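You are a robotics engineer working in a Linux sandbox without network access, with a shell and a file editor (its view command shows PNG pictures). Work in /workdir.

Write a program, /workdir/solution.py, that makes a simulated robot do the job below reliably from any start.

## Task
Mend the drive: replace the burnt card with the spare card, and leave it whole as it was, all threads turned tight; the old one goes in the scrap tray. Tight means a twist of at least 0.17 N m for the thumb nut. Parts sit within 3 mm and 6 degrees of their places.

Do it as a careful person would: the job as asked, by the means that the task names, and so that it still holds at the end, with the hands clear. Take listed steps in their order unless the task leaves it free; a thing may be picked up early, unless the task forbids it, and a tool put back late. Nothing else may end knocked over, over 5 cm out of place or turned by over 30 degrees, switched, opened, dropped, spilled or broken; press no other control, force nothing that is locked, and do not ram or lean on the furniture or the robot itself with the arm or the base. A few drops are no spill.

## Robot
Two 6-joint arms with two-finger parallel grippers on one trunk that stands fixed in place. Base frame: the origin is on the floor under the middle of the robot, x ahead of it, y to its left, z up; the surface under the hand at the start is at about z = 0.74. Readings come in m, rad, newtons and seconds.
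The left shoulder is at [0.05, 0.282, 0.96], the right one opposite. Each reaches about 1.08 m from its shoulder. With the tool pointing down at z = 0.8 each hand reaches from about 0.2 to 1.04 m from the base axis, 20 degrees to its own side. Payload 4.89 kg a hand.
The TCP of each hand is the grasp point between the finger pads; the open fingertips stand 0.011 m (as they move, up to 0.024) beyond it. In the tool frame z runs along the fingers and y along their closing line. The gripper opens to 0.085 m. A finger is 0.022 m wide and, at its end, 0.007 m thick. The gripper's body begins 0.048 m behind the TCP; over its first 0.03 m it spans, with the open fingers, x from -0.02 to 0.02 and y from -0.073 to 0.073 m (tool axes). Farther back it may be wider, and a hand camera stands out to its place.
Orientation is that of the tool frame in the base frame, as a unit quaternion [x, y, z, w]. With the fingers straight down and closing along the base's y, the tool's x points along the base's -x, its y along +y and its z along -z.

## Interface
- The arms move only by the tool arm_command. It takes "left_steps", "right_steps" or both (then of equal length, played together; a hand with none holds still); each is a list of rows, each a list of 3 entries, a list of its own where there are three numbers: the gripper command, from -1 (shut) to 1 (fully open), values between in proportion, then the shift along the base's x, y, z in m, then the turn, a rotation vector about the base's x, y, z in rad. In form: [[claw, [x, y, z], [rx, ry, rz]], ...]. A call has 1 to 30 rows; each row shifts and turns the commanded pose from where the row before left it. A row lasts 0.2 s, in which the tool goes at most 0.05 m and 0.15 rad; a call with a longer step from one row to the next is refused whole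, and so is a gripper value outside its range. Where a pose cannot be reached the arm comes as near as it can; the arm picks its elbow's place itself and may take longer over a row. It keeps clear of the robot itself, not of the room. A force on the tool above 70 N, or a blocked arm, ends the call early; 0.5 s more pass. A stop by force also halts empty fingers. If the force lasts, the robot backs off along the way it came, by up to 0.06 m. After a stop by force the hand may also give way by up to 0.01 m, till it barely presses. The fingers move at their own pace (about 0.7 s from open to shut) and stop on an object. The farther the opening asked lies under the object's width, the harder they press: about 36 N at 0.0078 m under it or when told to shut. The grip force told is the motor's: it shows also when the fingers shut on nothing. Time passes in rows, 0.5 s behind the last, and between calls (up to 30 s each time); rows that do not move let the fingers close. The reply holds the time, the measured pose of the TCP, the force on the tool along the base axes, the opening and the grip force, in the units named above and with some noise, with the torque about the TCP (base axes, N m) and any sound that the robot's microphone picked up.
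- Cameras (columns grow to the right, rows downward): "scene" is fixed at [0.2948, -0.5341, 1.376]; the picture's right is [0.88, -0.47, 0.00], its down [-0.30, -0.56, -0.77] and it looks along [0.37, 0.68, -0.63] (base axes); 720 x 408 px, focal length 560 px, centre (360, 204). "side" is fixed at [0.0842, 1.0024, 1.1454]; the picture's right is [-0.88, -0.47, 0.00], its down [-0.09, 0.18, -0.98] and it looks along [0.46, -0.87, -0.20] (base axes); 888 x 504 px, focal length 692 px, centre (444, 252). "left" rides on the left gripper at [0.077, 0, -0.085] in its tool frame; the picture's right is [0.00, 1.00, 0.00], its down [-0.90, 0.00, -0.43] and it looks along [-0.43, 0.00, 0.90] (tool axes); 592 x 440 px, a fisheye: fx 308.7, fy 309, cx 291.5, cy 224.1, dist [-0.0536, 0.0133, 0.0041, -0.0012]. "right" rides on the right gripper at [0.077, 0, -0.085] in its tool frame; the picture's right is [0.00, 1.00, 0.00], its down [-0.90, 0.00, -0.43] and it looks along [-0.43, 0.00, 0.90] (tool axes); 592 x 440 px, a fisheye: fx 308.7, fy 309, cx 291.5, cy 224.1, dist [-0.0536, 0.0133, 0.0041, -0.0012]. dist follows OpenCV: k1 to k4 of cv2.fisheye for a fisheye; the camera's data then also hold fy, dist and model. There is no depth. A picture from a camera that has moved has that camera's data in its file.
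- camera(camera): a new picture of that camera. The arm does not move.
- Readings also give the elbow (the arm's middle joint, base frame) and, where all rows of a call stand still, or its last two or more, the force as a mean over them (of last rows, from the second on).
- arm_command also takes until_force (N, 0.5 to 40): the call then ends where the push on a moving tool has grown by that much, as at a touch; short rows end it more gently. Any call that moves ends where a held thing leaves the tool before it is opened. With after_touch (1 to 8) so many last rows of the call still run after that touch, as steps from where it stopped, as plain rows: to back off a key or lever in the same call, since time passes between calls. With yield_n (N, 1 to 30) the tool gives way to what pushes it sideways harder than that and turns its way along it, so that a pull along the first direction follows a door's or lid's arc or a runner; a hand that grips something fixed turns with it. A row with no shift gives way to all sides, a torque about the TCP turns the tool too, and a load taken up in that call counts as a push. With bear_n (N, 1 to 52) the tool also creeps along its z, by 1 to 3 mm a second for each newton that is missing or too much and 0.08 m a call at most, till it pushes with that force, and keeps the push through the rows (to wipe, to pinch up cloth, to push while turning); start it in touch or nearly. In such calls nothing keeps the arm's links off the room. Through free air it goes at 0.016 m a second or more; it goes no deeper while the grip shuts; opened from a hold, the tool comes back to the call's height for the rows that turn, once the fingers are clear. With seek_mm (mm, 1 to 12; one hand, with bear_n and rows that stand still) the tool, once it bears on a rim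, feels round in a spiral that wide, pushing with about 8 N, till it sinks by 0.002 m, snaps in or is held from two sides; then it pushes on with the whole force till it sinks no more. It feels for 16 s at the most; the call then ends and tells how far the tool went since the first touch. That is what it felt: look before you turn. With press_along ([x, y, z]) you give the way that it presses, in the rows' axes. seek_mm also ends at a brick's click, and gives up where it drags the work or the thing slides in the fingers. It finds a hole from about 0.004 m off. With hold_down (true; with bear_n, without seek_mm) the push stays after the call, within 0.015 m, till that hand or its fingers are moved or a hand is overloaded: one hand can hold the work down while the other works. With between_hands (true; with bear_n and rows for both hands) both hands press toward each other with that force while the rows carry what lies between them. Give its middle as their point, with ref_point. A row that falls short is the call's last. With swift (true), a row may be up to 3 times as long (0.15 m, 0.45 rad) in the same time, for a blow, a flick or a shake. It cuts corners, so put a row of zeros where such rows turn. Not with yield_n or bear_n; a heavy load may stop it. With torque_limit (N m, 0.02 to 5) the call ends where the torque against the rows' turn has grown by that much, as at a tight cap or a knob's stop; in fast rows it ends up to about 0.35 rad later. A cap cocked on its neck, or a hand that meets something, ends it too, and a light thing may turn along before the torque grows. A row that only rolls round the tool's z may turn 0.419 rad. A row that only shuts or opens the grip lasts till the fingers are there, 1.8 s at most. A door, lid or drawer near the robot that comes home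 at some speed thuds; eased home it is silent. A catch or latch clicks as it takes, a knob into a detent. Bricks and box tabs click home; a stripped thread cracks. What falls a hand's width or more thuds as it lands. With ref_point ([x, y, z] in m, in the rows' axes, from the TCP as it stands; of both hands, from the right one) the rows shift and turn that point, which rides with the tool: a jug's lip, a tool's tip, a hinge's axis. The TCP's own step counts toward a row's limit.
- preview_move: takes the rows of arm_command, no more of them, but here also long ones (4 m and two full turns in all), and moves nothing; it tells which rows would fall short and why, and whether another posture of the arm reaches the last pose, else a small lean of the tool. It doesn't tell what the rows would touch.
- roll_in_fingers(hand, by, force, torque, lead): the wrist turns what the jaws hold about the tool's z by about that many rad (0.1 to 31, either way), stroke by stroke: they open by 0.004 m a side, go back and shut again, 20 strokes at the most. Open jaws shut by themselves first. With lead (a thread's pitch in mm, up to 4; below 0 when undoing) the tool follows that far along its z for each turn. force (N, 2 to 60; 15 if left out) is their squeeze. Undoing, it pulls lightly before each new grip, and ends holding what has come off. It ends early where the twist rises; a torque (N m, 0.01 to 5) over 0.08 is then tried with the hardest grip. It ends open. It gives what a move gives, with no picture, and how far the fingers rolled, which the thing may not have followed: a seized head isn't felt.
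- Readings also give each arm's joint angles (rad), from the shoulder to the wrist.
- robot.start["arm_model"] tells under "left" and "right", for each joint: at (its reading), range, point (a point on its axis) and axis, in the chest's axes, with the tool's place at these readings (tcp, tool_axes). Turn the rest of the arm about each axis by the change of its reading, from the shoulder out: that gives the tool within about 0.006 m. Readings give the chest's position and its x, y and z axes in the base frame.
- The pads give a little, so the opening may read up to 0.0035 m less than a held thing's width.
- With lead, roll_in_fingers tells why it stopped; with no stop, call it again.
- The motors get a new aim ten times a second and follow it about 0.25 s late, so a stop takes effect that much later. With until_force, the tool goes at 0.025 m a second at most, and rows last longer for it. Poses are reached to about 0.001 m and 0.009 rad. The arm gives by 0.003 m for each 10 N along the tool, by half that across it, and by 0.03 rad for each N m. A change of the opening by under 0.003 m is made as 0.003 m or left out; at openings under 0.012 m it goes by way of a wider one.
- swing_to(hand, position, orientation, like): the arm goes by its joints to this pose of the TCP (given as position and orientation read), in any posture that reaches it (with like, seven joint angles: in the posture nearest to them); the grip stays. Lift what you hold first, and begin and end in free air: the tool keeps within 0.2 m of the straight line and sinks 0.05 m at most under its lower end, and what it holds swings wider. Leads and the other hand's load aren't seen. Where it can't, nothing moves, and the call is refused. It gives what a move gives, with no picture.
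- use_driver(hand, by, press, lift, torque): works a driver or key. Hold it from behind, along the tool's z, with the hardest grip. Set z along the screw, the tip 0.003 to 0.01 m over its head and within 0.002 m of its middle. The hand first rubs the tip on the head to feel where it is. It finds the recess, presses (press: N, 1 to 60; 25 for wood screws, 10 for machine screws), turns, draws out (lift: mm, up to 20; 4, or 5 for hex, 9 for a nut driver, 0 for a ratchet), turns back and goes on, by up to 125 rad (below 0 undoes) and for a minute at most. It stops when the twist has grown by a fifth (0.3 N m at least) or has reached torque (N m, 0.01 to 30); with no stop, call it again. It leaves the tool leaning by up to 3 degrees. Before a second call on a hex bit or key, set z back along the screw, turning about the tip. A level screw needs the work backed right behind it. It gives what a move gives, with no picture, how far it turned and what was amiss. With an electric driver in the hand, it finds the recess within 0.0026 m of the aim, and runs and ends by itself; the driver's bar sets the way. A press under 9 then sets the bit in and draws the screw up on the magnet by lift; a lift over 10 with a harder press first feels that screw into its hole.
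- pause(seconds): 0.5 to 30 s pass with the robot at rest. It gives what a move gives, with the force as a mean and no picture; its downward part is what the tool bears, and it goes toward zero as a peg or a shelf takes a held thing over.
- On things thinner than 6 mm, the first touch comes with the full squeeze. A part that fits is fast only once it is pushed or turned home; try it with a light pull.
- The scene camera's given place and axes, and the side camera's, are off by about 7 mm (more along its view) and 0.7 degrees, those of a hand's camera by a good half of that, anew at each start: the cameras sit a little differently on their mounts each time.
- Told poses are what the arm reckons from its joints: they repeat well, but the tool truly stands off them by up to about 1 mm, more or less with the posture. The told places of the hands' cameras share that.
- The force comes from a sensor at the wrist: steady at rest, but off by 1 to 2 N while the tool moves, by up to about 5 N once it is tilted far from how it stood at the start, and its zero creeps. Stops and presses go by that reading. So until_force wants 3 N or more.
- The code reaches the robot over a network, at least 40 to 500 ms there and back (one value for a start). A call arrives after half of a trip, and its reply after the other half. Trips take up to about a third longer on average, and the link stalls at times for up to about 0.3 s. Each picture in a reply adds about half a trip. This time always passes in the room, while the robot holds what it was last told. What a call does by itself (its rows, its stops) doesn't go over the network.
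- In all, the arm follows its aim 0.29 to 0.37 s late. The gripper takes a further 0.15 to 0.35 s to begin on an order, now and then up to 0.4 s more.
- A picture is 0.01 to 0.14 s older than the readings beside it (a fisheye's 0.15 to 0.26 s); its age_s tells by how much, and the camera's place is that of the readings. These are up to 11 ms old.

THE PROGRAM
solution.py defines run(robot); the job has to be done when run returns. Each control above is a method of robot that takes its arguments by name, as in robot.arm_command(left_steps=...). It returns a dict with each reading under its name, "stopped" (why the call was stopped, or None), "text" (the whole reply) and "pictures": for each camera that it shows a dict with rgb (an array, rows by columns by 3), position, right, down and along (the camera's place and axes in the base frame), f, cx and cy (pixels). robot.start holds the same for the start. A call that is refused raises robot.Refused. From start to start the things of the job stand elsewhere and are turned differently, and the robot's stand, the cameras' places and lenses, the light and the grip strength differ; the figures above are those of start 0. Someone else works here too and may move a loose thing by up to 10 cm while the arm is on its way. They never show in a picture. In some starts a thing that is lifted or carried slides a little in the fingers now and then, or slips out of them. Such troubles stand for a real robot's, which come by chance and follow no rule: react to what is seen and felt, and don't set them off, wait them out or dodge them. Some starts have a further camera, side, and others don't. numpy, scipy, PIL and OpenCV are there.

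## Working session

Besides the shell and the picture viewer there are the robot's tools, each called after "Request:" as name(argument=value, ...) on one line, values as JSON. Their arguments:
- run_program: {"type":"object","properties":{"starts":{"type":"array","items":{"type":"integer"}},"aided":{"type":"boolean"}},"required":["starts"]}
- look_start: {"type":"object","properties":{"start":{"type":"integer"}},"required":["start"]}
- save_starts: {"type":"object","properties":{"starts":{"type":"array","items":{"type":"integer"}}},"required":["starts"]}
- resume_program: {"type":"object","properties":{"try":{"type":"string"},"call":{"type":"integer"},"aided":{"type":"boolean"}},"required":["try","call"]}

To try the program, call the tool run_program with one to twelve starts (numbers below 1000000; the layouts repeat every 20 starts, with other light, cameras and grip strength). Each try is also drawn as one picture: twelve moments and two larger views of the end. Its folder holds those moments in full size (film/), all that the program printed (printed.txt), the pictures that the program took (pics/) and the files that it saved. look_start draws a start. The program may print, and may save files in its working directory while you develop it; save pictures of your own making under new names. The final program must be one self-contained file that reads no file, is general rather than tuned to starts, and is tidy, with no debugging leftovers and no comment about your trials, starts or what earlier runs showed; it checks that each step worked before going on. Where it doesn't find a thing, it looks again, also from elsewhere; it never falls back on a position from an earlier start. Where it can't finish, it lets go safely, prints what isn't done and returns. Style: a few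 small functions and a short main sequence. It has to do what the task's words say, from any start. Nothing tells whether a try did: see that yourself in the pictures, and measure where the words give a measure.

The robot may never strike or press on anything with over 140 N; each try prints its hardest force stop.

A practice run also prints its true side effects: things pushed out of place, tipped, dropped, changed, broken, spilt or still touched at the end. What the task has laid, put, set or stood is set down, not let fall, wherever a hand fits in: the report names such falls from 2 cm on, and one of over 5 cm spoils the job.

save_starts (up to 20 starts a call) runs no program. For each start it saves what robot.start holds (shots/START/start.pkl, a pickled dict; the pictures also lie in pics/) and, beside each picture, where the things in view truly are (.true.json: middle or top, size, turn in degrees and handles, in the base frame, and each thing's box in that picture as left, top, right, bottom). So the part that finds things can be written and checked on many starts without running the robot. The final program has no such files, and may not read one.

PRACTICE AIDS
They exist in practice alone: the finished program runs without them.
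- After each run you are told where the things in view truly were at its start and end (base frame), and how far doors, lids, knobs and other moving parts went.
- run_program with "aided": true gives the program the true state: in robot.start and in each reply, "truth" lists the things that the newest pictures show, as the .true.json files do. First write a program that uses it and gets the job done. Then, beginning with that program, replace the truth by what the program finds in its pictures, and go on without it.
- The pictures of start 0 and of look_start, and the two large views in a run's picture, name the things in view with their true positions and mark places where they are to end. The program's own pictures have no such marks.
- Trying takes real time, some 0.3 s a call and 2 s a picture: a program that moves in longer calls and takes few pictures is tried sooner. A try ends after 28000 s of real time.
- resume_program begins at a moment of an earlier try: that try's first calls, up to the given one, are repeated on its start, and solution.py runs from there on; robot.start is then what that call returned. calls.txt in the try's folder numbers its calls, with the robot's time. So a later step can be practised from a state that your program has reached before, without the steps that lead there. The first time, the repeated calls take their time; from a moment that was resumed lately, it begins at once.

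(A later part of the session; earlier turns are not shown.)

```bash
cd /workdir; ls; wc -l core.py dev2.py; cat core.py
```

```text
build.sh
core.py
core_v1.py
dev1.py
dev2.py
exp.py
lib0.py
m.png
m1.png
m2.png
mont.py
mounts.pkl
pics
runs
shots
show.py
sol_keep.py
solution.py
start0
summ.py
t1.py
t2.py
t3.py
t4.py
t5.py
t6.py
t7.py
t8.py
t9.py
u1.py
u2.py
u3.py
u4.py
u5.py
u6.py
u7.py
u8.py
u9.py
v1.py
v2.py
v3.py
v4.py
vis.py
vis0.py
  693 core.py
  107 dev2.py
  800 total
from contextlib import suppress

import cv2
import numpy as np
from numpy import pi
from numpy.linalg import inv, norm
from scipy.ndimage import gaussian_filter1d
from scipy.optimize import least_squares
from scipy.spatial.transform import Rotation


class Failed(Exception):
    """A step cannot be finished."""


class Again(Failed):
    """A step has to be begun again, as when its part was moved or has slipped out of the fingers."""


# ---------------------------------------------------------------- frames

def pose_of(position, rotation):
    pose = np.eye(4)
    pose[:3, :3], pose[:3, 3] = rotation, position
    return pose


def frame(x=0.0, y=0.0, z=0.0, yaw=0.0, roll=0.0, pitch=0.0):
    return pose_of([x, y, z], Rotation.from_euler("ZXY", [yaw, roll, pitch]).as_matrix())


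def apply(pose, points):
    return points @ pose[:3, :3].T + pose[:3, 3]


def yaw_of(pose):
    return np.arctan2(pose[1, 0], pose[0, 0])


def difference(start, end):
    return end[:3, 3] - start[:3, 3], Rotation.from_matrix(end[:3, :3] @ start[:3, :3].T).as_rotvec()


def apart(a, b):
    return norm(a[:2, 3] - b[:2, 3])


def stepped(pose, shift, turn):
    return pose_of(pose[:3, 3] + shift, Rotation.from_rotvec(turn).as_matrix() @ pose[:3, :3])


def up(pose, height):
    return frame(z=height) @ pose


def at_height(pose, z):
    return up(pose, z - pose[2, 3])


# ---------------------------------------------------------------- shapes

STEP, RISE, FALL, RED, LINE = range(5)


def stroke(a, b, z, kind=STEP):
    """Edge points as rows of place, direction and kind."""
    run = np.subtract(b, a)
    count = max(3, int(norm(run) / 0.003))
    return np.array([[*(a + (k + 0.5) / count * run), z, *run / norm(run), 0, kind] for k in range(count)])


def outline(x0, x1, y0, y1, z, kind=STEP, corner=0.002):
    sides = [((x0 + corner, y0), (x1 - corner, y0)), ((x1, y0 + corner), (x1, y1 - corner)),
             ((x1 - corner, y1), (x0 + corner, y1)), ((x0, y1 - corner), (x0, y0 + corner))]
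    return np.vstack([stroke(a, b, z, kind) for a, b in sides])


def circle(radius, z, kind=STEP, count=32, y=0.0):
    return np.array([[radius * np.cos(a), y + radius * np.sin(a), z, -np.sin(a), np.cos(a), 0, kind]
                     for a in np.linspace(0, 2 * pi, count, endpoint=False)])


def grille(z):
    return [circle(radius, z, LINE) for radius in (0.01733, 0.01333, 0.00933)]


class Part:
    """A thing at rest: its edges as seen from above, the range of yaw to look for it in, and its grip."""

    def __init__(self, name, edges, turn, grip=None, width=None):
        self.name, self.edges, self.turn, self.grip, self.width = name, np.vstack(edges), turn, grip, width


def lying_card(name, kind):
    """A card on its heat sink, gripped by its edges, and one on its back, gripped by the heat sink."""
    def board(z, side):
        tabs = [outline(-0.038, -0.0305, *sorted([side * a, side * b]), z, corner=0.0005) for a, b in ((-0.0163, -0.0063), (-0.0038, 0.0163))]
        return [outline(-0.0305, 0.0135, -0.02, 0.02, z, kind), *tabs]

    fins = [stroke((-0.01, 0.0035 * k), (0.01, 0.0035 * k), 0.0116, LINE)[::2] for k in range(-3, 4)]
    return [Part(name, board(0.0116, 1), 2 * pi, frame(z=0.0275), 0.04),
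            Part(name, board(0.0016, -1) + fins, 2 * pi, frame(z=0.0275), 0.022)]


TABLE = 0.74
FINGERTIP = 0.024
CLEAR = 0.15
REACH = 0.78
STUDS = (-0.11, 0.11)
SLOTS = (-0.069, -0.023, 0.023, 0.069)
FAN_TOP, NUT_SEAT, COVER_SEAT, CARD_SEAT, CARD_HEIGHT, HOLDER_SEAT = 0.0934, 0.0735, 0.066, 0.0147, 0.0515, 0.004
PITCH, THREAD = 0.0008, 0.0048
SWING = 2.15
TIGHT = (0.36, 0.3, 0.24)
LEAN = 1.12
GRIP_YAWS = (0, 0, 0.8, -0.8, 1.5, -1.5, 0.4, -0.4)

BORE = circle(0.0025, 0.013, count=12)
BLOCK = outline(-0.022, 0.022, -0.03, 0.03, 0.018)
FINS = [stroke((-0.0105, 0.0035 * k), (-0.006, 0.0035 * k), 0.0492, LINE) for k in range(-3, 4)]
FINS += [stroke((-0.004, -0.011), (-0.004, 0.011), 0.0492, LINE)]
CARD_GRIP = frame(x=-0.005, z=0.0455, yaw=pi / 2)

DRIVE = Part("drive", [outline(-0.0522, 0.0383, -0.1322, 0.1322, 0.0047, RISE, 0.008),
                       outline(-0.0429, 0.0331, -0.0981, 0.0981, 0.0105, FALL, 0.005),
                       *grille(FAN_TOP), *[circle(0.0118, 0.086, y=y) for y in STUDS]], 1.0)
TRAY = Part("scrap tray", [outline(-0.055, 0.055, -0.045, 0.045, 0.028, corner=0.01)], pi)
HOLDER = Part("card holder", [BLOCK], pi)
NUT = Part("thumb nut", [circle(0.0118, 0.013), BORE], 0, frame(z=0.0262), 0.0235)
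NUT_UPTURNED = Part("thumb nut", [circle(0.0118, 0.008), BORE], 0, frame(z=0.0245), 0.0235)
COVER = Part("fan cover", [*grille(0.0274), outline(-0.02, 0.02, -0.02, 0.02, 0.0267, corner=0.004),
                           *[outline(-0.013, 0.013, y - 0.003, y + 0.003, 0.002, corner=0.001) for y in SLOTS[::3]]],
             pi, frame(z=0.032), 0.04)
CARD = Part("card", FINS, 2 * pi, CARD_GRIP, 0.0116)
CARD_IN_HOLDER = Part("spare card", [BLOCK, *FINS, *FINS], 2 * pi, CARD_GRIP, 0.0116)
NUTS = [NUT, NUT_UPTURNED]
BURNT_LYING, SPARE_LYING = lying_card("burnt card", STEP), lying_card("spare card", RED)


# ---------------------------------------------------------------- seeing

def sample(image, pixels):
    return cv2.remap(image, pixels.astype(np.float32), None, cv2.INTER_CUBIC)


def grid_on(pose, half, cell):
    return apply(pose, cell * np.moveaxis(np.mgrid[-half:half + 1, -half:half + 1, :1][..., 0], 0, -1))


class View:
    """A picture of a hand's fisheye camera, with the camera's pose."""

    def __init__(self, picture, camera):
        self.lens, self.camera, self.rgb = picture, camera, picture["rgb"].astype(np.float32)

    def project(self, points, camera=None):
        camera = self.camera if camera is None else camera
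        x, y, z = np.moveaxis((points - camera[:3, 3]) @ camera[:3, :3], -1, 0)
        radius = np.hypot(x, y) + 1e-12
        angle = np.arctan2(radius, z)
        scale = angle * np.polyval([*self.lens["dist"][::-1], 1], angle ** 2) / radius
        return np.stack([self.lens["cx"] + self.lens["f"] * scale * x, self.lens["cy"] + self.lens["fy"] * scale * y], -1)

    def colours(self, points):
        return np.log(sample(self.rgb, self.project(points)).clip(0) + 25)

    def search(self, part, near, span, cell, skip=()):
        """The score and pose, in the plane of near, at which the part's edges agree best with the picture's."""
        edges = part.edges if cell <= 0.001 else part.edges[part.edges[:, 6] != LINE]
        margin = int(norm(edges[:, :2], axis=1).max() / cell) + 2
        yaws = np.linspace(-part.turn / 2, part.turn / 2, 1 + int(0.6 * margin * part.turn))
        scores = 0
        for z in np.unique(edges[:, 2]):
            plan = cv2.GaussianBlur(self.colours(grid_on(near @ frame(z=z), int(span / cell) + margin, cell)), (0, 0), 0.8)
            slope = np.gradient(plan, axis=0) + 1j * np.gradient(plan, axis=1)
            grain = (slope ** 2).sum(2) / ((abs(slope) ** 2).sum(2) + 0.04 ** 2)
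            x, y, _, dx, dy = edges[edges[:, 2] == z, :5].T
            kernels = np.zeros((len(yaws), 2 * margin + 1, 2 * margin + 1), np.complex64)
            for kernel, turn in zip(kernels, np.exp(1j * yaws)):
                spot = np.round(turn * (x + 1j * y) / cell) + margin * (1 + 1j)
                np.add.at(kernel, (spot.real.astype(int), spot.imag.astype(int)), -(turn * (dx + 1j * dy)) ** 2)
            scores += np.array([cv2.filter2D(grain.real, -1, k.real) + cv2.filter2D(grain.imag, -1, k.imag) for k in kernels])
        scores = scores[:, margin:-margin, margin:-margin] / len(edges)
        places = grid_on(near, int(span / cell), cell)
        for pose in skip:
            scores[:, norm(places - pose[:3, 3], axis=2) < 0.02] = 0
        k, i, j = np.unravel_index(scores.argmax(), scores.shape)
        return scores.max(), pose_of(places[i, j], near[:3, :3]) @ frame(yaw=yaws[k])

    def trace(self, edges, pose, reach, camera):
        """For each edge point: whether an edge is seen within reach pixels, its pixel, and the way across it."""
        points = apply(pose, edges[:, :3])
        pixels = self.project(points, camera)
        along = self.project(points + 1e-4 * edges[:, 3:6] @ pose[:3, :3].T, camera) - pixels
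        along /= norm(along, axis=1, keepdims=True) + 1e-12
        across = np.c_[along[:, 1], -along[:, 0]]
        offsets = np.arange(-reach - 2, reach + 2.01, 0.25)
        profile = sum(sample(self.rgb, (pixels + k * along)[:, None] + offsets[:, None] * across[:, None])
                      for k in (-1, 0, 1)) / 3
        slope = 4 * gaussian_filter1d(profile, 2.5, axis=1, order=1)
        red, green = slope[..., 0], slope[..., 1]
        ridge = -16 * gaussian_filter1d(profile.mean(2), 3.5, axis=1, order=2)
        response = np.choose(edges[:, 6:].astype(int), [norm(slope, axis=2), red, -red, red - green, ridge])
        peak = (response >= np.roll(response, 1, 1)) & (response > np.roll(response, -1, 1)) & (abs(offsets) <= reach)
        score = peak * np.clip(response, 0, 25) * np.exp(-0.85 * (offsets / reach) ** 2)
        rows, best = np.arange(len(edges)), score.argmax(1).clip(1, len(offsets) - 2)
        before, top, after = (response[rows, best + k] for k in (-1, 0, 1))
        offset = offsets[best] + 0.25 * np.clip((before - after) / (2 * (before - 2 * top + after) - 1e-9), -1, 1)
        seen = (score[rows, best] > 0) & (top > 2.5)
        return seen, (pixels + offset[:, None] * across)[seen], across[seen]


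def fit(views, part, rough, spread, reaches):
    """Fit the part's pose and a correction of the camera's mount; spread tells how far each may be off."""
    def placed(q):
        return rough @ frame(*q[:6]), [view.camera @ frame(*q[6:]) for view in views]

    def misfit(change):
        pose, cameras = placed(change * spread)
        points = apply(pose, part.edges[:, :3])
        return np.concatenate([((view.project(points[seen], camera) - pixels) * across).sum(1)
                               for view, camera, (seen, pixels, across) in zip(views, cameras, traces)] + [0.3 * change])

    change = np.zeros(12)
    for reach in reaches:
        pose, cameras = placed(change * spread)
        traces = [view.trace(part.edges, pose, reach, camera) for view, camera in zip(views, cameras)]
        result = least_squares(misfit, change, loss="cauchy", f_scale=max(0.3, reach / 5), max_nfev=15)
        change = result.x
    share = (abs(result.fun[:-12]) < 0.6).sum() / (len(part.edges) * len(views))
    return share, placed(change * spread)[0], frame(*(change * spread)[6:])


# ---------------------------------------------------------------- moving

class Hand:
    """One arm. Its poses are level when the fingers point down; the camera is then on the -x side."""

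    def __init__(self, robot, name):
        self.robot, self.name, self.reply = robot, name, robot.start
        picture = robot.start["pictures"][name]
        axes = np.transpose([picture["right"], picture["down"], picture["along"]])
        self.mount = inv(self.pose) @ pose_of(picture["position"], axes)
        self.aim, self.drive = self.pose, frame(0.6, 0, TABLE)
        self.shoulder = frame(0.05, 0.282 if name == "left" else -0.282)
        self.claw, self.part, self.held, self.mishaps = 1.0, None, None, []

    def read(self, key):
        return np.array(self.reply[f"{self.name}_{key}"])

    @property
    def pose(self):
        return pose_of(self.read("position"), Rotation.from_quat(self.read("orientation")).as_matrix() * [-1, 1, -1])

    @property
    def table(self):
        return self.drive[2, 3]

    def play(self, steps, **options):
        """Run steps of shift and turn; tells whether they were stopped early."""
        for first in range(0, len(steps), 30):
            rows = [[self.claw, shift.tolist(), turn.tolist()] for shift, turn in steps[first:first + 30]]
            self.reply = self.robot.arm_command(**{f"{self.name}_steps": rows}, **options)
            for _, shift, turn in rows:
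                self.aim = stepped(self.aim, shift, turn)
            shift, turn = difference(self.pose, self.aim)
            if self.reply["stopped"]:
                shift, turn = shift * (abs(shift) < 0.001), turn * (abs(turn) < 0.01)
            self.aim = stepped(self.pose, shift.clip(-0.0006, 0.0006), turn.clip(-0.005, 0.005))
            if self.part and (self.read("finger_gap") < self.part.width - 0.005 or "left the tool" in str(self.reply["stopped"])):
                name, self.part = self.part.name, None
                raise Again(f"the {name} slipped out of the fingers")
            if self.reply["stopped"]:
                return True
        return False

    def wait(self, rows=1, **options):
        return self.play([(np.zeros(3), np.zeros(3))] * rows, **options)

    def move(self, *targets, step=0.012, **options):
        steps = []
        for start, end in zip((self.aim,) + targets, targets):
            shift, turn = difference(start, end)
            count = max(1, int(np.ceil(max(norm(shift) / step, norm(turn) / 0.14))))
            steps += [(shift / count, turn / count)] * count
        stopped = self.play(steps, **options)
        if not options and (stopped or norm(difference(self.pose, targets[-1])[0]) > 0.02):
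            raise Failed(f"the {self.name} arm does not get to its place")
        return stopped

    def travel(self, target):
        """Go over everything on the table, never turning the wrist through its back; with a part, low and slowly."""
        height, step = (0.1 - self.held[2, 3], 0.012) if self.part else (CLEAR, 0.04)
        if apart(self.aim, target) < 0.005 and abs(yaw_of(target) - yaw_of(self.aim)) < 0.1:
            return self.move(target, step=step)
        start, end = (at_height(pose, max(pose[2, 3], self.table + height)) for pose in (self.aim, target))
        middle = stepped(start, difference(start, end)[0] / 2, [0, 0, (yaw_of(end) - yaw_of(start)) / 2])
        self.move(start, middle, end, target, step=step)

    def feel(self, distance, force=3, step=0.0015):
        """Go straight up (or down, if negative) till the force is met; tells whether it was."""
        return self.move(up(self.aim, distance), step=step, until_force=force)

    def twist(self, angle, step=0.4, **options):
        """Turn about the fingers' axis; a held nut is followed along its thread."""
        count = int(np.ceil(abs(angle) / step))
        turn = self.aim[:3, 2] * angle / count
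        return self.play([(turn * PITCH / (2 * pi) * bool(self.part), turn)] * count, **options)

    def open(self, gap):
        self.claw, self.part = gap / 0.0425 - 1, None
        self.wait()

    def grip(self, part):
        self.open(0)
        if abs(self.read("finger_gap") - part.width) > 0.003:
            self.open(part.width + 0.016)
            raise Again(f"the fingers did not close on the {part.name}")
        self.part = part

    def look(self, pose):
        """Take a picture from the pose, or from as near to it as the arm reaches."""
        excess = max(0, 1 - REACH / apart(pose, self.shoulder))
        self.travel(frame(*excess * (self.shoulder - pose)[:2, 3]) @ pose)
        self.wait()
        return View(self.robot.camera(camera=self.name)["pictures"][self.name], self.pose @ self.mount)

    def retire(self):
        self.travel(frame(0.5, 1.63 * self.shoulder[1, 3], self.table + 0.32))


# ---------------------------------------------------------------- finding

def calibrate(hand):
    """Find the drive, and use it to true the camera's mount and the table's height."""
    for x in (0.62, 0.52, 0.7):
        score, rough = hand.look(frame(x, 0, TABLE + 0.29)).search(DRIVE, frame(x - 0.03, 0, TABLE), 0.18, 0.002)
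        if score < 0.4:
            continue
        views = [hand.look(rough @ frame(0, y, z, yaw))
                 for y, z, yaw in ((0, 0.19, 0), (0.03, 0.16, 1.57), (0.11, 0.13, 0), (-0.03, 0.16, -1.57), (-0.11, 0.13, 0))]
        spread = np.array([0.02, 0.02, 0, 0.1, 0, 0] + [0.005] * 3 + [0.01] * 3)
        share, drive, correction = fit(views, DRIVE, rough, spread, (16, 12, 9, 6, 4, 2.5, 1.5))
        if share > 0.5:
            break
    else:
        raise Failed("the drive is not found")
    fan = drive @ frame(z=FAN_TOP + FINGERTIP)
    hand.open(0)
    hand.travel(up(fan, 0.012))
    if not hand.feel(-0.03):
        raise Failed("the fan is not felt where it was seen")
    error = hand.pose[2, 3] - fan[2, 3]
    hand.drive, hand.mount = up(drive, error), up(hand.mount @ correction, error)


def inspect(hand, parts, near):
    """Look closely from three sides; gives the part that lies there and its pose, or None."""
    x, y = min(near[0, 3], hand.drive[0, 3] + 0.1), near[1, 3]
    views = [hand.look(frame(x, y, hand.table + CLEAR, yaw)) for yaw in (-1.1, 1.1, 0)]
    spread = np.array([0.005, 0.005, 0.005, 0.1, 0.1, 0.1] + [0] * 6)
    fits = [(*fit(views, part, view.search(part, near, 0.02, 0.001)[1], spread, (5, 4, 2.5, 1.5))[:2], part)
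            for part in parts for view in views]
    share, pose, part = max(fits, key=lambda found: found[0])
    if share < 0.6:
        return None
    if pose[2, 2] > np.cos(0.1):
        pose = frame(*pose[:3, 3], yaw_of(pose))
    return part, at_height(pose, near[2, 3]) if abs(pose[2, 3] - near[2, 3]) < 0.002 else pose


def locate(hand, parts, near):
    """Look for a part on the table, first round near and then from elsewhere."""
    lookouts = [hand.drive @ frame(x, y, 0.24) for x in (0.08, -0.06, -0.18) for y in (0, -0.2, 0.2)]
    wrong = []
    for lookout in sorted(lookouts, key=lambda pose: apart(pose, frame(x=0.04) @ near)):
        view, middle = hand.look(lookout), lookout @ frame(x=-0.05, z=-0.24)
        for _ in range(3):
            score, rough = max((view.search(part, middle, 0.2, 0.0015, wrong) for part in parts), key=lambda found: found[0])
            if score < 0.6:
                break
            found = inspect(hand, parts, rough)
            if found:
                return found
            wrong.append(rough)
    raise Failed(f"the {parts[0].name} is not found")


def find_holder(hand):
    return at_height(locate(hand, [HOLDER], hand.drive @ frame(y=-0.2))[1], hand.table + HOLDER_SEAT)


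def free_spot(hand, x, y, half_x, half_y):
    """The patch of bare table that is nearest to a wished place in front of the drive."""
    wish, cell = hand.drive @ frame(x, y), 0.004
    grid = grid_on(wish, 70, cell)
    colours = cv2.GaussianBlur(hand.look(up(wish, 0.25)).colours(grid), (0, 0), 0.6)
    red, green, blue = np.moveaxis(colours - np.median(colours[30:70, 30:110], axis=(0, 1)), 2, 0)
    bare = (np.hypot(red - green, blue - green) < 0.13) & (green > -0.8)
    free = cv2.blur(bare.astype(float), (round(2 * half_y / cell), round(2 * half_x / cell))) > 0.995
    if not free.any():
        raise Failed("there is no free place on the table")
    return pose_of(min(grid[free], key=lambda place: norm(place - wish[:3, 3])), wish[:3, :3])


def redness(hand):
    """How red the card in each slot is."""
    view = hand.look(hand.drive @ frame(-0.02, 0, 0.17))
    faces = [view.colours(grid_on(hand.drive @ frame(0, y, 0.046, pitch=pi / 2), 18, 0.001)) for y in SLOTS]
    return np.array([np.percentile(face[..., 0] - face[..., 1], 85) for face in faces])


def check_tray(hand, near):
    """Where the tray now stands, and whether something dark covers part of its floor."""
    view = hand.look(up(near, CLEAR))
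    score, tray = view.search(TRAY, near, 0.12, 0.0015)
    if score < 0.55:
        raise Again("the scrap tray is not where it was")
    red, _, blue = np.moveaxis(view.colours(grid_on(up(tray, 0.012), 20, 0.002)), 2, 0)
    return frame(*tray[:3, 3]), ((red - blue < 0.4) & (red < np.log(190))).mean() > 0.12


# ---------------------------------------------------------------- handling

def fetch(hand, seated, seat, loose, near):
    """Take a part from where it was last: seated on its seat, or in one of its loose shapes on the table."""
    if hand.part:
        return
    near = hand.mishaps[-1] if hand.mishaps else near
    hand.open(0.07)
    part, pose = apart(near, seat) < 0.05 and inspect(hand, [seated], seat) or locate(hand, loose, near)
    if part is NUT_UPTURNED:
        turn_nut_over(hand, pose)
    elif part in SPARE_LYING:
        stand_card_up(hand, part, pose)
    else:
        return take(hand, part, pose)
    raise Again(f"the {part.name} had to be set upright")


def take(hand, part, pose):
    """Grip a part; a round one from another side at each attempt."""
    grip = pose @ part.grip
    if part.turn == 0:
        grip = grip @ frame(yaw=GRIP_YAWS[len(hand.mishaps)] - yaw_of(grip))
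    elif abs(yaw_of(grip) - 0.3) > pi / 2:
        grip = grip @ frame(yaw=pi)
    close_on(hand, part, grip, pose if part.turn > pi else grip @ inv(part.grip))


def close_on(hand, part, grip, pose):
    hand.open(part.width + 0.016)
    hand.travel(grip @ frame(z=0.035))
    if hand.move(grip, step=0.004, until_force=6) and norm(difference(hand.pose, grip)[0]) > 0.003:
        raise Again(f"something is in the way of the {part.name}")
    hand.grip(part)
    x, _, z = (inv(hand.pose) @ grip)[:3, 3]
    hand.held = frame(x, 0, z) @ inv(grip) @ pose


def set_down(hand, pose):
    """Lower the held part till it bears at the pose, let it go and draw back."""
    hand.travel(up(pose @ inv(hand.held), 0.03))
    if not hand.feel(-0.04, step=0.003) or (hand.pose @ hand.held)[2, 3] > pose[2, 3] + 0.012:
        raise Again(f"the {hand.part.name} does not come to rest at its place")
    let_go(hand)


def let_go(hand):
    hand.open(hand.part.width + 0.014)
    hand.move(hand.aim @ frame(z=0.04), step=0.008)


def insert(hand, seat, lead_in, force, depth=None):
    """Guide the held part onto its seat, whose guide begins lead_in above it. It is on once it is within depth
    of the seat or, if it is a plug, once it stands a light pull."""
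    hand.travel(up(seat @ inv(hand.held), lead_in + 0.014))
    hand.move(up(seat @ inv(hand.held), lead_in + 0.008))
    for seeking in (False, True):
        if seeking:
            hand.wait(3, bear_n=max(force, 8), seek_mm=4, press_along=[0, 0, -1])
        hand.feel(-lead_in - 0.02, force)
        if (hand.pose @ hand.held)[2, 3] < seat[2, 3] + depth if depth else hand.feel(0.004, 3, 0.0005):
            return
    raise Again(f"the {hand.part.name} does not go onto its seat")


def tip_up(hand, part, edge, reach):
    """Grip a lying part aslant, lift it and turn it a quarter over its edge, from which it extends along x."""
    grip = edge @ frame(reach, 0, 0.0125 - edge[2, 3] + hand.table, pitch=LEAN) @ frame(z=FINGERTIP)
    close_on(hand, part, grip, edge @ frame(pitch=pi / 2))
    hand.move(up(hand.aim, 0.03), up(edge @ inv(hand.held), 0.03))


def lay_out(hand, part, pose):
    """Move a part to where there is room to lean the hand beside it."""
    spot = free_spot(hand, -0.2, -0.1, 0.05, 0.15) @ frame(yaw=-pi / 2)
    take(hand, part, pose)
    set_down(hand, spot)
    return spot


def turn_nut_over(hand, pose):
    spot = lay_out(hand, NUT_UPTURNED, pose)
    for x in (-0.0118, -0.0248):
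        tip_up(hand, NUT, spot @ frame(x), 0.007)
        set_down(hand, spot @ frame(x))


def stand_card_up(hand, part, pose):
    spot = lay_out(hand, part, pose)
    holder = find_holder(hand)
    tip_up(hand, part, spot @ frame(-0.038, 0, 0.0108 if part is SPARE_LYING[0] else 0.0008), 0.032)
    insert(hand, holder, 0.018, 5, 0.01)
    let_go(hand)


def unscrew(hand):
    """Turn the held nut till a light pull lifts it."""
    start = hand.aim @ frame(yaw=-SWING - yaw_of(hand.aim))
    turned = 0
    while hand.feel(0.005, 6):
        if turned > 70:
            raise Failed("a thumb nut does not come off")
        stroke = SWING - yaw_of(hand.aim)
        hand.twist(stroke)
        turned += stroke
        hand.open(NUT.width + 0.012)
        hand.twist(-2 * SWING)
        hand.move(up(start, turned * PITCH / (2 * pi)))
        hand.grip(NUT)


def tighten(hand):
    """Turn the held nut slowly till it stands a tight twist; a weaker grip makes do with a smaller margin."""
    for torque in TIGHT:
        if hand.twist(-0.89, 0.03, torque_limit=torque):
            return True
        hand.wait(12)
    return False


def screw(hand, seat):
    turned = 0
    while turned < 70:
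        start = yaw_of(hand.pose)
        snug = hand.twist(-SWING - start, torque_limit=0.1)
        turned += start - yaw_of(hand.pose)
        hand.open(NUT.width + 0.012)
        hand.twist(SWING - yaw_of(hand.pose))
        hand.move(up(seat, max(0, THREAD - turned * PITCH / (2 * pi))) @ frame(yaw=SWING - yaw_of(seat)) @ NUT.grip)
        hand.grip(NUT)
        if snug and tighten(hand):
            break
    let_go(hand)
    if not THREAD - 0.001 < turned * PITCH / (2 * pi) < THREAD + 0.002:
        raise Again("a thumb nut does not run down its thread")


# ---------------------------------------------------------------- the steps

def persistent(step):
    """Begin a step again, a few times, when it asks for that; the hand keeps the places where it had to."""
    def repeat(hand, *places):
        hand.mishaps = []
        while True:
            try:
                return step(hand, *places)
            except Again:
                hand.mishaps.append(hand.pose)
                if len(hand.mishaps) == len(GRIP_YAWS):
                    raise
    return repeat


@persistent
def take_off_nut(hand, y):
    seat, spot = hand.drive @ frame(0, y, NUT_SEAT), free_spot(hand, -0.1, y, 0.04, 0.04)
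    fetch(hand, NUT, seat, NUTS, seat)
    unscrew(hand)
    set_down(hand, spot)
    return spot


@persistent
def take_off_cover(hand):
    seat, spot = up(hand.drive, COVER_SEAT), free_spot(hand, -0.17, 0, 0.04, 0.137)
    fetch(hand, COVER, seat, [COVER], seat)
    hand.move(up(hand.aim, 0.03), step=0.006)
    set_down(hand, spot)
    return spot


def find_burnt_slot(hand):
    red = redness(hand)
    if red.min() > 0.6 * np.median(red):
        raise Failed("no burnt card is seen")
    return SLOTS[red.argmin()]


@persistent
def scrap_card(hand, slot):
    seat = hand.drive @ frame(0, slot, CARD_SEAT)
    tray, filled = check_tray(hand, frame(*locate(hand, [TRAY], hand.drive @ frame(y=0.2))[1][:3, 3]))
    if not hand.mishaps:
        take(hand, CARD, seat)
    elif filled and not hand.part:
        return
    fetch(hand, CARD, seat, BURNT_LYING, seat)
    hand.move(up(hand.aim, 0.015), step=0.003)
    if apart(hand.aim, seat) < 0.01:
        front = frame(x=-0.09) @ at_height(hand.aim, hand.table + 0.11)
        hand.move(front, frame(front[0, 3], tray[1, 3], hand.table + CLEAR))
    tray = check_tray(hand, tray)[0]
    if hand.part is CARD:
        set_down(hand, tray @ frame(0, -0.02, 0.005, roll=-0.5) @ frame(yaw=-pi / 2))
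    else:
        set_down(hand, up(tray, 0.004) @ hand.part.grip @ hand.held)
    if not check_tray(hand, tray)[1]:
        raise Again("the burnt card is not in the tray")


@persistent
def plug_spare(hand, slot):
    seat = hand.drive @ frame(0, slot, CARD_SEAT)
    fetch(hand, CARD, seat, [CARD_IN_HOLDER, *SPARE_LYING], hand.drive @ frame(y=-0.2))
    hand.move(up(hand.aim, 0.025), step=0.005)
    insert(hand, seat, 0.007, 24)
    let_go(hand)
    top = seat @ frame(z=CARD_HEIGHT + FINGERTIP, yaw=yaw_of(inv(seat) @ hand.aim))
    hand.open(0)
    hand.move(up(top, 0.01))
    if not hand.feel(-0.022, 20, 0.001) or abs(hand.pose[2, 3] - top[2, 3]) > 0.002:
        raise Again("the spare card is not home")


@persistent
def put_on_cover(hand, spot):
    seat = up(hand.drive, COVER_SEAT)
    fetch(hand, COVER, seat, [COVER], spot)
    insert(hand, seat, 0.0205, 6, 0.01)
    let_go(hand)


@persistent
def put_on_nut(hand, y, spot):
    seat = hand.drive @ frame(0, y, NUT_SEAT)
    fetch(hand, NUT, seat, NUTS, spot)
    unscrew(hand)
    insert(hand, seat, 0.0175, 6, 0.012)
    screw(hand, seat)


def withdraw(hand):
    """Lay down what is still in the hand, and take the hand away."""
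    with suppress(Failed, hand.robot.Refused):
        if hand.part:
            hand.feel(-0.25, step=0.005)
            let_go(hand)
    with suppress(Failed, hand.robot.Refused):
        hand.retire()


def mend(left, right, todo):
    for hand, other in ((left, right), (right, left)):
        other.retire()
        calibrate(hand)
    nut_spots = [take_off_nut(right, y) for y in STUDS]
    cover_spot = take_off_cover(right)
    right.retire()
    todo.pop(0)
    slot = find_burnt_slot(left)
    scrap_card(left, slot)
    left.retire()
    todo.pop(0)
    plug_spare(right, slot)
    todo.pop(0)
    put_on_cover(right, cover_spot)
    todo.pop(0)
    for y, spot in zip(STUDS, nut_spots):
        put_on_nut(right, y, spot)
    todo.pop(0)


def run(robot):
    hands = Hand(robot, "left"), Hand(robot, "right")
    todo = ["open the drive", "scrap the burnt card", "plug in the spare", "put the cover on", "tighten the nuts"]
    try:
        mend(*hands, todo)
    except (Failed, robot.Refused) as reason:
        print(f"Stopped: {reason}. Not done: {', '.join(todo)}.")
    for hand in hands:
        withdraw(hand)
```

```bash
cd /workdir; cat dev2.py; cat build.sh; cat vis.py; cat v3.py; cat show.py
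```

```text
# ---- development harness
import pickle, sys, traceback, time, random
np.set_printoptions(suppress=True, linewidth=200, precision=2)
import builtins
def print(*a, **k):
    if a and a[0] != 'Trying again:': builtins.print(*a, **k)
LOG = open('log.txt', 'w'); STATE = {'n': 0, 'truth': [], 't': 0, 'events': []}
def note(*a):
    print(round(STATE['t']), *a, file=LOG, flush=True)
def event(*a):
    note('EVENT', *a); STATE['events'].append(' '.join(map(str, a)))
LOOSE = ('thumb nut', 'fan cover', 'spare card', 'burnt card', 'card holder', 'scrap tray')
def nearest(p, names=LOOSE):
    T = [t for t in STATE['truth'] if t['name'] in names and 'centre' in t]
    return min(T, key=lambda t: norm(np.array(t['centre']) - p)) if T else None
def snap(self, tag):
    r = self.robot.camera(camera=self.name); pic = r['pictures'][self.name]
    v = View(pic, self.pose @ self.mount); STATE['truth'] = r.get('truth') or []
    tag = '%03d_%s_%s' % (STATE['n'], self.name[0], tag); STATE['n'] += 1
    pickle.dump(dict(pic=pic, pose=self.pose, mount=self.mount, truth=STATE['truth'], drive=self.drive), open(tag + '.pkl', 'wb'))
    return v
def look(self, pose):
    excess = max(0, 1 - REACH / apart(pose, self.shoulder))
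    self.travel(frame(*excess * (self.shoulder - pose)[:2, 3]) @ pose); self.wait()
    return snap(self, sys._getframe(1).f_code.co_name.strip('<>') if sys._getframe(1).f_code.co_name != '<listcomp>' else sys._getframe(2).f_code.co_name)
Hand.look = look
_play = Hand.play
def play(self, steps, **o):
    try:
        return _play(self, steps, **o)
    finally:
        STATE['t'] = self.reply['time']
        if self.reply.get('heard'): note('heard', self.reply['heard'])
        if self.reply['stopped'] and not o: note('STOPPED', self.reply['stopped'])
        if 'until_force' in o or 'bear_n' in o:
            note('   ', [f.name for f in traceback.extract_stack() if f.name not in ('move', 'feel', 'wait', 'g', 'play')][-1], list(o.values()), bool(self.reply['stopped']), np.round((inv(self.drive) @ self.pose)[:3, 3] * 1000, 1), self.read('wrist_force'))
Hand.play = play
_init = Again.__init__
def init(self, *a):
    _init(self, *a); event(round(STATE['t']), *a)
Again.__init__ = init
def mm(a, b): return np.round(np.r_[difference(a, b)] * 1000, 1)
def wrap(name, after):
    f = globals()[name]
    def g(*a, **k):
        t = time.process_time(); r = f(*a, **k); after(r, time.process_time() - t, *a); return r
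    globals()[name] = g
def a_inspect(r, dt, hand, parts, near):
    if not r: return note('inspect NONE', STATE['n'], parts[0].name, near[:3, 3] * 1000, np.round(STATE['shares'][-3 * len(parts):], 2), round(dt, 1))
    t = nearest(r[1][:3, 3]); k = ([n for n, p in globals().items() if p is r[0]] + [r[0].name + str(r[0].width)])[0]
    note('inspect', STATE['n'], k, np.round(r[1][:3, 3] * 1000, 1), round(np.degrees(yaw_of(r[1])), 1), 'tilt', round(np.degrees(np.arccos(min(1, r[1][2, 2])))), np.round(STATE['shares'][-3 * len(parts):], 2), round(dt, 1), t and (t['name'], t['centre'], t['yaw'], t['tilt']))
wrap('inspect', a_inspect)
wrap('fit', lambda r, dt, *a: STATE.setdefault('shares', []).append(r[0]))
wrap('calibrate', lambda r, dt, h: note('calibrated', np.round(h.drive[:3, 3] * 1000, 1), round(yaw_of(h.drive), 4), round(STATE['shares'][-1], 2), round(dt, 1)))
wrap('redness', lambda r, dt, h: note('redness', r))
wrap('check_tray', lambda r, dt, *a: note('check_tray', r[1]))
wrap('tighten', lambda r, dt, h: note('tighten', r, round(SWING - yaw_of(h.pose), 2), h.read('wrist_torque')[2], h.read('grasp_force')))
def a_insert(r, dt, hand, seat, *a):
    note('inserted', hand.part.name, mm(seat, hand.pose @ hand.held))
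wrap('insert', a_insert)
_search = View.search
def search(self, part, near, span, cell, skip=()):
    r = _search(self, part, near, span, cell, skip)
    if span > 0.05: note('search', STATE['n'], part.name, round(float(r[0]), 2), np.round(r[1][:2, 3] * 1000))
    return r
View.search = search
_move = Hand.move
def move(self, *t, **o):
    try: return _move(self, *t, **o)
    except Failed as e:
        if not isinstance(e, Again): note('MOVE FAILED', self.pose[:3, 3], t[-1][:3, 3], yaw_of(t[-1]), self.read('joint angles'), self.reply['text'][:300])
        raise
Hand.move = move
class Dropper:
    """opens the fingers once on the way, to test the recovery"""
    def __init__(self, robot, plan):
        self.__dict__.update(robot=robot, plan=plan, left=None, path=0.0)
    def __getattr__(self, n): return getattr(self.robot, n)
    def arm_command(self, **k):
        key = 'left_steps' if 'left_steps' in k else 'right_steps'; hand = STATE['hands'][key == 'right_steps']; rows = k[key]
        fn = [f.name for f in traceback.extract_stack()]
        phase = [p for p in self.plan if p in fn]
        if not hand.part or not phase or 'unscrew' in fn or 'screw' in fn: 
            self.path = 0.0; return self.robot.arm_command(**k)
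        for i, r in enumerate(rows):
            self.path += norm(r[1])
            if self.path > self.plan[phase[0]] and len(k) == 1:
                d = self.plan.pop(phase[0]); i = max(0, i - 1); claw = (hand.part.width + 0.02) / 0.0425 - 1
                rep = self.robot.arm_command(**{key: rows[:i] + [[claw, r[1], r[2]] for r in rows[i:i + 3]]})
                hand.reply = rep = self.robot.arm_command(**{key: [[claw, [0, 0, 0], [0, 0, 0]]] * 5 + [[claw, [0, 0, 0.015], [0, 0, 0]]] * 3 + [[-1, [0, 0, 0], [0, 0, 0]]] * 6})
                hand.robot = self.robot; snap(hand, 'dropped'); hand.robot = self
                name = {'scrap_card': 'burnt card', 'plug_spare': 'spare card'}.get(phase[0], hand.part.name)
                t = nearest(hand.pose[:3, 3] - [0, 0, 0.1], (name,))
                event('DROP', phase[0], round(d, 3), t and (np.round(apply(inv(hand.drive), np.array(t['centre'])) * 1000).astype(int).tolist(), t['tilt']))
                return rep
        return self.robot.arm_command(**k)
def make_plan(robot):
    rng = random.Random(int(robot.start['right_position'][0] * 1e4) + SEED)
    return {p: rng.uniform(*r) for p, r in PLAN.items()}
def run(robot):
    robot = Dropper(robot, make_plan(robot))
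    left, right = Hand(robot, "left"), Hand(robot, "right"); STATE['hands'] = left, right
    try:
        mend(left, right, [0] * 9); right.retire(); print('done', round(STATE['t']), STATE['events'])
    except Exception as e:
        note(traceback.format_exc()); print('Not done:', repr(e)[:200], round(STATE['t']), STATE['events'])
#!/bin/bash
# build.sh SEED PLAN
cd /workdir; (cat core.py; echo "SEED = ${1:-0}; PLAN = ${2:-{\}}"; cat dev2.py) > solution.py; python -c "import solution; print(solution.PLAN)"; rm -f log.txt
from core import *
import pickle, glob, time
np.set_printoptions(suppress=True, linewidth=200, precision=2)
def load(f):
    d = pickle.load(open(f, 'rb')); v = View(d['pic'], d['pose'] @ d['mount']); v.truth = d['truth']; v.d = d; v.name = f[5:-4]; v.hand_pose = d['pose']
    v.table = TABLE if d['drive'] is None else d['drive'][2, 3]
    return v
def things(v, name): return [t for t in v.truth if t['name'] == name and 'centre' in t]
def sheet(ims, cols, name='m.png'):
    ims = list(ims)
    while len(ims) % cols: ims.append(np.zeros_like(ims[0]))
    cv2.imwrite(name, np.vstack([np.hstack(ims[i:i + cols]) for i in range(0, len(ims), cols)]))
def zoom(v, layers, centre, half, sc, text=None):
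    c = np.round(v.project(np.array(centre, float))).astype(int)
    img = cv2.getRectSubPix(v.lens['rgb'][..., ::-1].copy(), (2 * half + 1, 2 * half + 1), tuple(map(float, c)))
    img = cv2.resize(img, None, fx=sc, fy=sc, interpolation=cv2.INTER_CUBIC)
    for model, pose in layers:
        for p in v.project(apply(pose, model[:, :3])):
            q = (p - c + half + 0.5) * sc - 0.5; cv2.circle(img, tuple(np.round(q).astype(int).tolist()), 1, (255, 0, 255), -1)
    cv2.putText(img, text or v.name.replace('_start', '/'), (2, 12), 0, 0.4, (0, 0, 255), 1)
    return img
from vis import *
from itertools import product
import re
from multiprocessing import Pool
cv2.setNumThreads(1)
def triplets(pattern, key):
    for lg in sorted(glob.glob(pattern)):
        for l in open(lg):
            m = re.match(r'\d+ inspect (\d+) (%s) ' % key, l)
            if m:
                n = int(m.group(1)); d = lg[:-7]
                yield [glob.glob(d + '%03d_*.pkl' % k)[0] for k in range(n - 3, n)], l
def fits(views, parts, guesses):
    for part, (view, plane) in product(parts, guesses):
        rough = view.search(part, plane, 0.02, 0.001)[1]
        for lean in (0, 0.1):
            share, pose, _ = fit(views, part, rough, np.array([0.005, 0.005, 0.005, 0.1, lean, lean] + [0] * 6), (5, 4, 2.5, 1.5))
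            yield share, lean, part, pose
def tilt(p): return np.degrees(np.arccos(min(1, p[2, 2])))
if __name__ == '__main__':
    T = list(triplets('runs/0[12][1478]_start*/log.txt', 'NUT_UPTURNED')); print(len(T))
    U = list(triplets('runs/021_start4[478]/log.txt', 'NUT'))[::2]
    for fs, l in T + U:
        views = [load(f) for f in fs]; t = min(things(views[-1], 'thumb nut'), key=lambda t: norm(np.array(t['centre'][:2]) - views[-1].hand_pose[:2, 3]))
        near = frame(*t['centre'][:2], views[0].table + (NUT_SEAT if t['centre'][2] > 0.8 else 0)); out = []
        for name, part in [('N', NUT)] + [(f'{r}{z}{k}', Part('u', [NUT_UPTURNED.edges, circle(r / 1000, z / 1000, k, count=20)], 0)) for r, z, k in ((6, 13, STEP), (6.5, 13, STEP), (7, 13, STEP), (6, 8, STEP), (6.5, 8, STEP), (7, 8, STEP))]:
            s, lean, _, pose = max(fits(views, [part], [(views[-1], near)]), key=lambda f: f[0] - f[1] / 2)
            out.append(f'{name}:{s:.2f}/{(pose[2,3]-near[2,3])*1000:.1f}')
        print(views[-1].name[:7], t['tilt'], t['centre'][2], *out)
import sys,pickle,cv2,numpy as np,glob
# show.py cols scale [crop] pkl-globs
cols=int(sys.argv[1]); sc=float(sys.argv[2]); fs=sys.argv[3:]; crop=None
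if ',' in fs[0]: crop=list(map(int,fs[0].split(','))); fs=fs[1:]
ims=[]
for f in fs:
    i=pickle.load(open(f,'rb'))['pic']['rgb'][...,::-1].copy()
    if crop: i=i[crop[1]:crop[3],crop[0]:crop[2]]
    i=cv2.resize(i,None,fx=sc,fy=sc,interpolation=cv2.INTER_CUBIC if sc>1 else cv2.INTER_AREA)
    cv2.putText(i,f[5:-4].replace('_start','/'),(4,14),0,0.45,(0,0,255),1); ims.append(i)
while len(ims)%cols: ims.append(np.zeros_like(ims[0]))
cv2.imwrite('/workdir/m.png',np.vstack([np.hstack(ims[i:i+cols]) for i in range(0,len(ims),cols)]))
```

```bash
cd /workdir; cp core.py core_v2.py; cp core.py solution.py; python -c "import solution"; ls runs | tail -5
```

```text
024_start52
024_start53
024_start54
024_start56
024_start57
```

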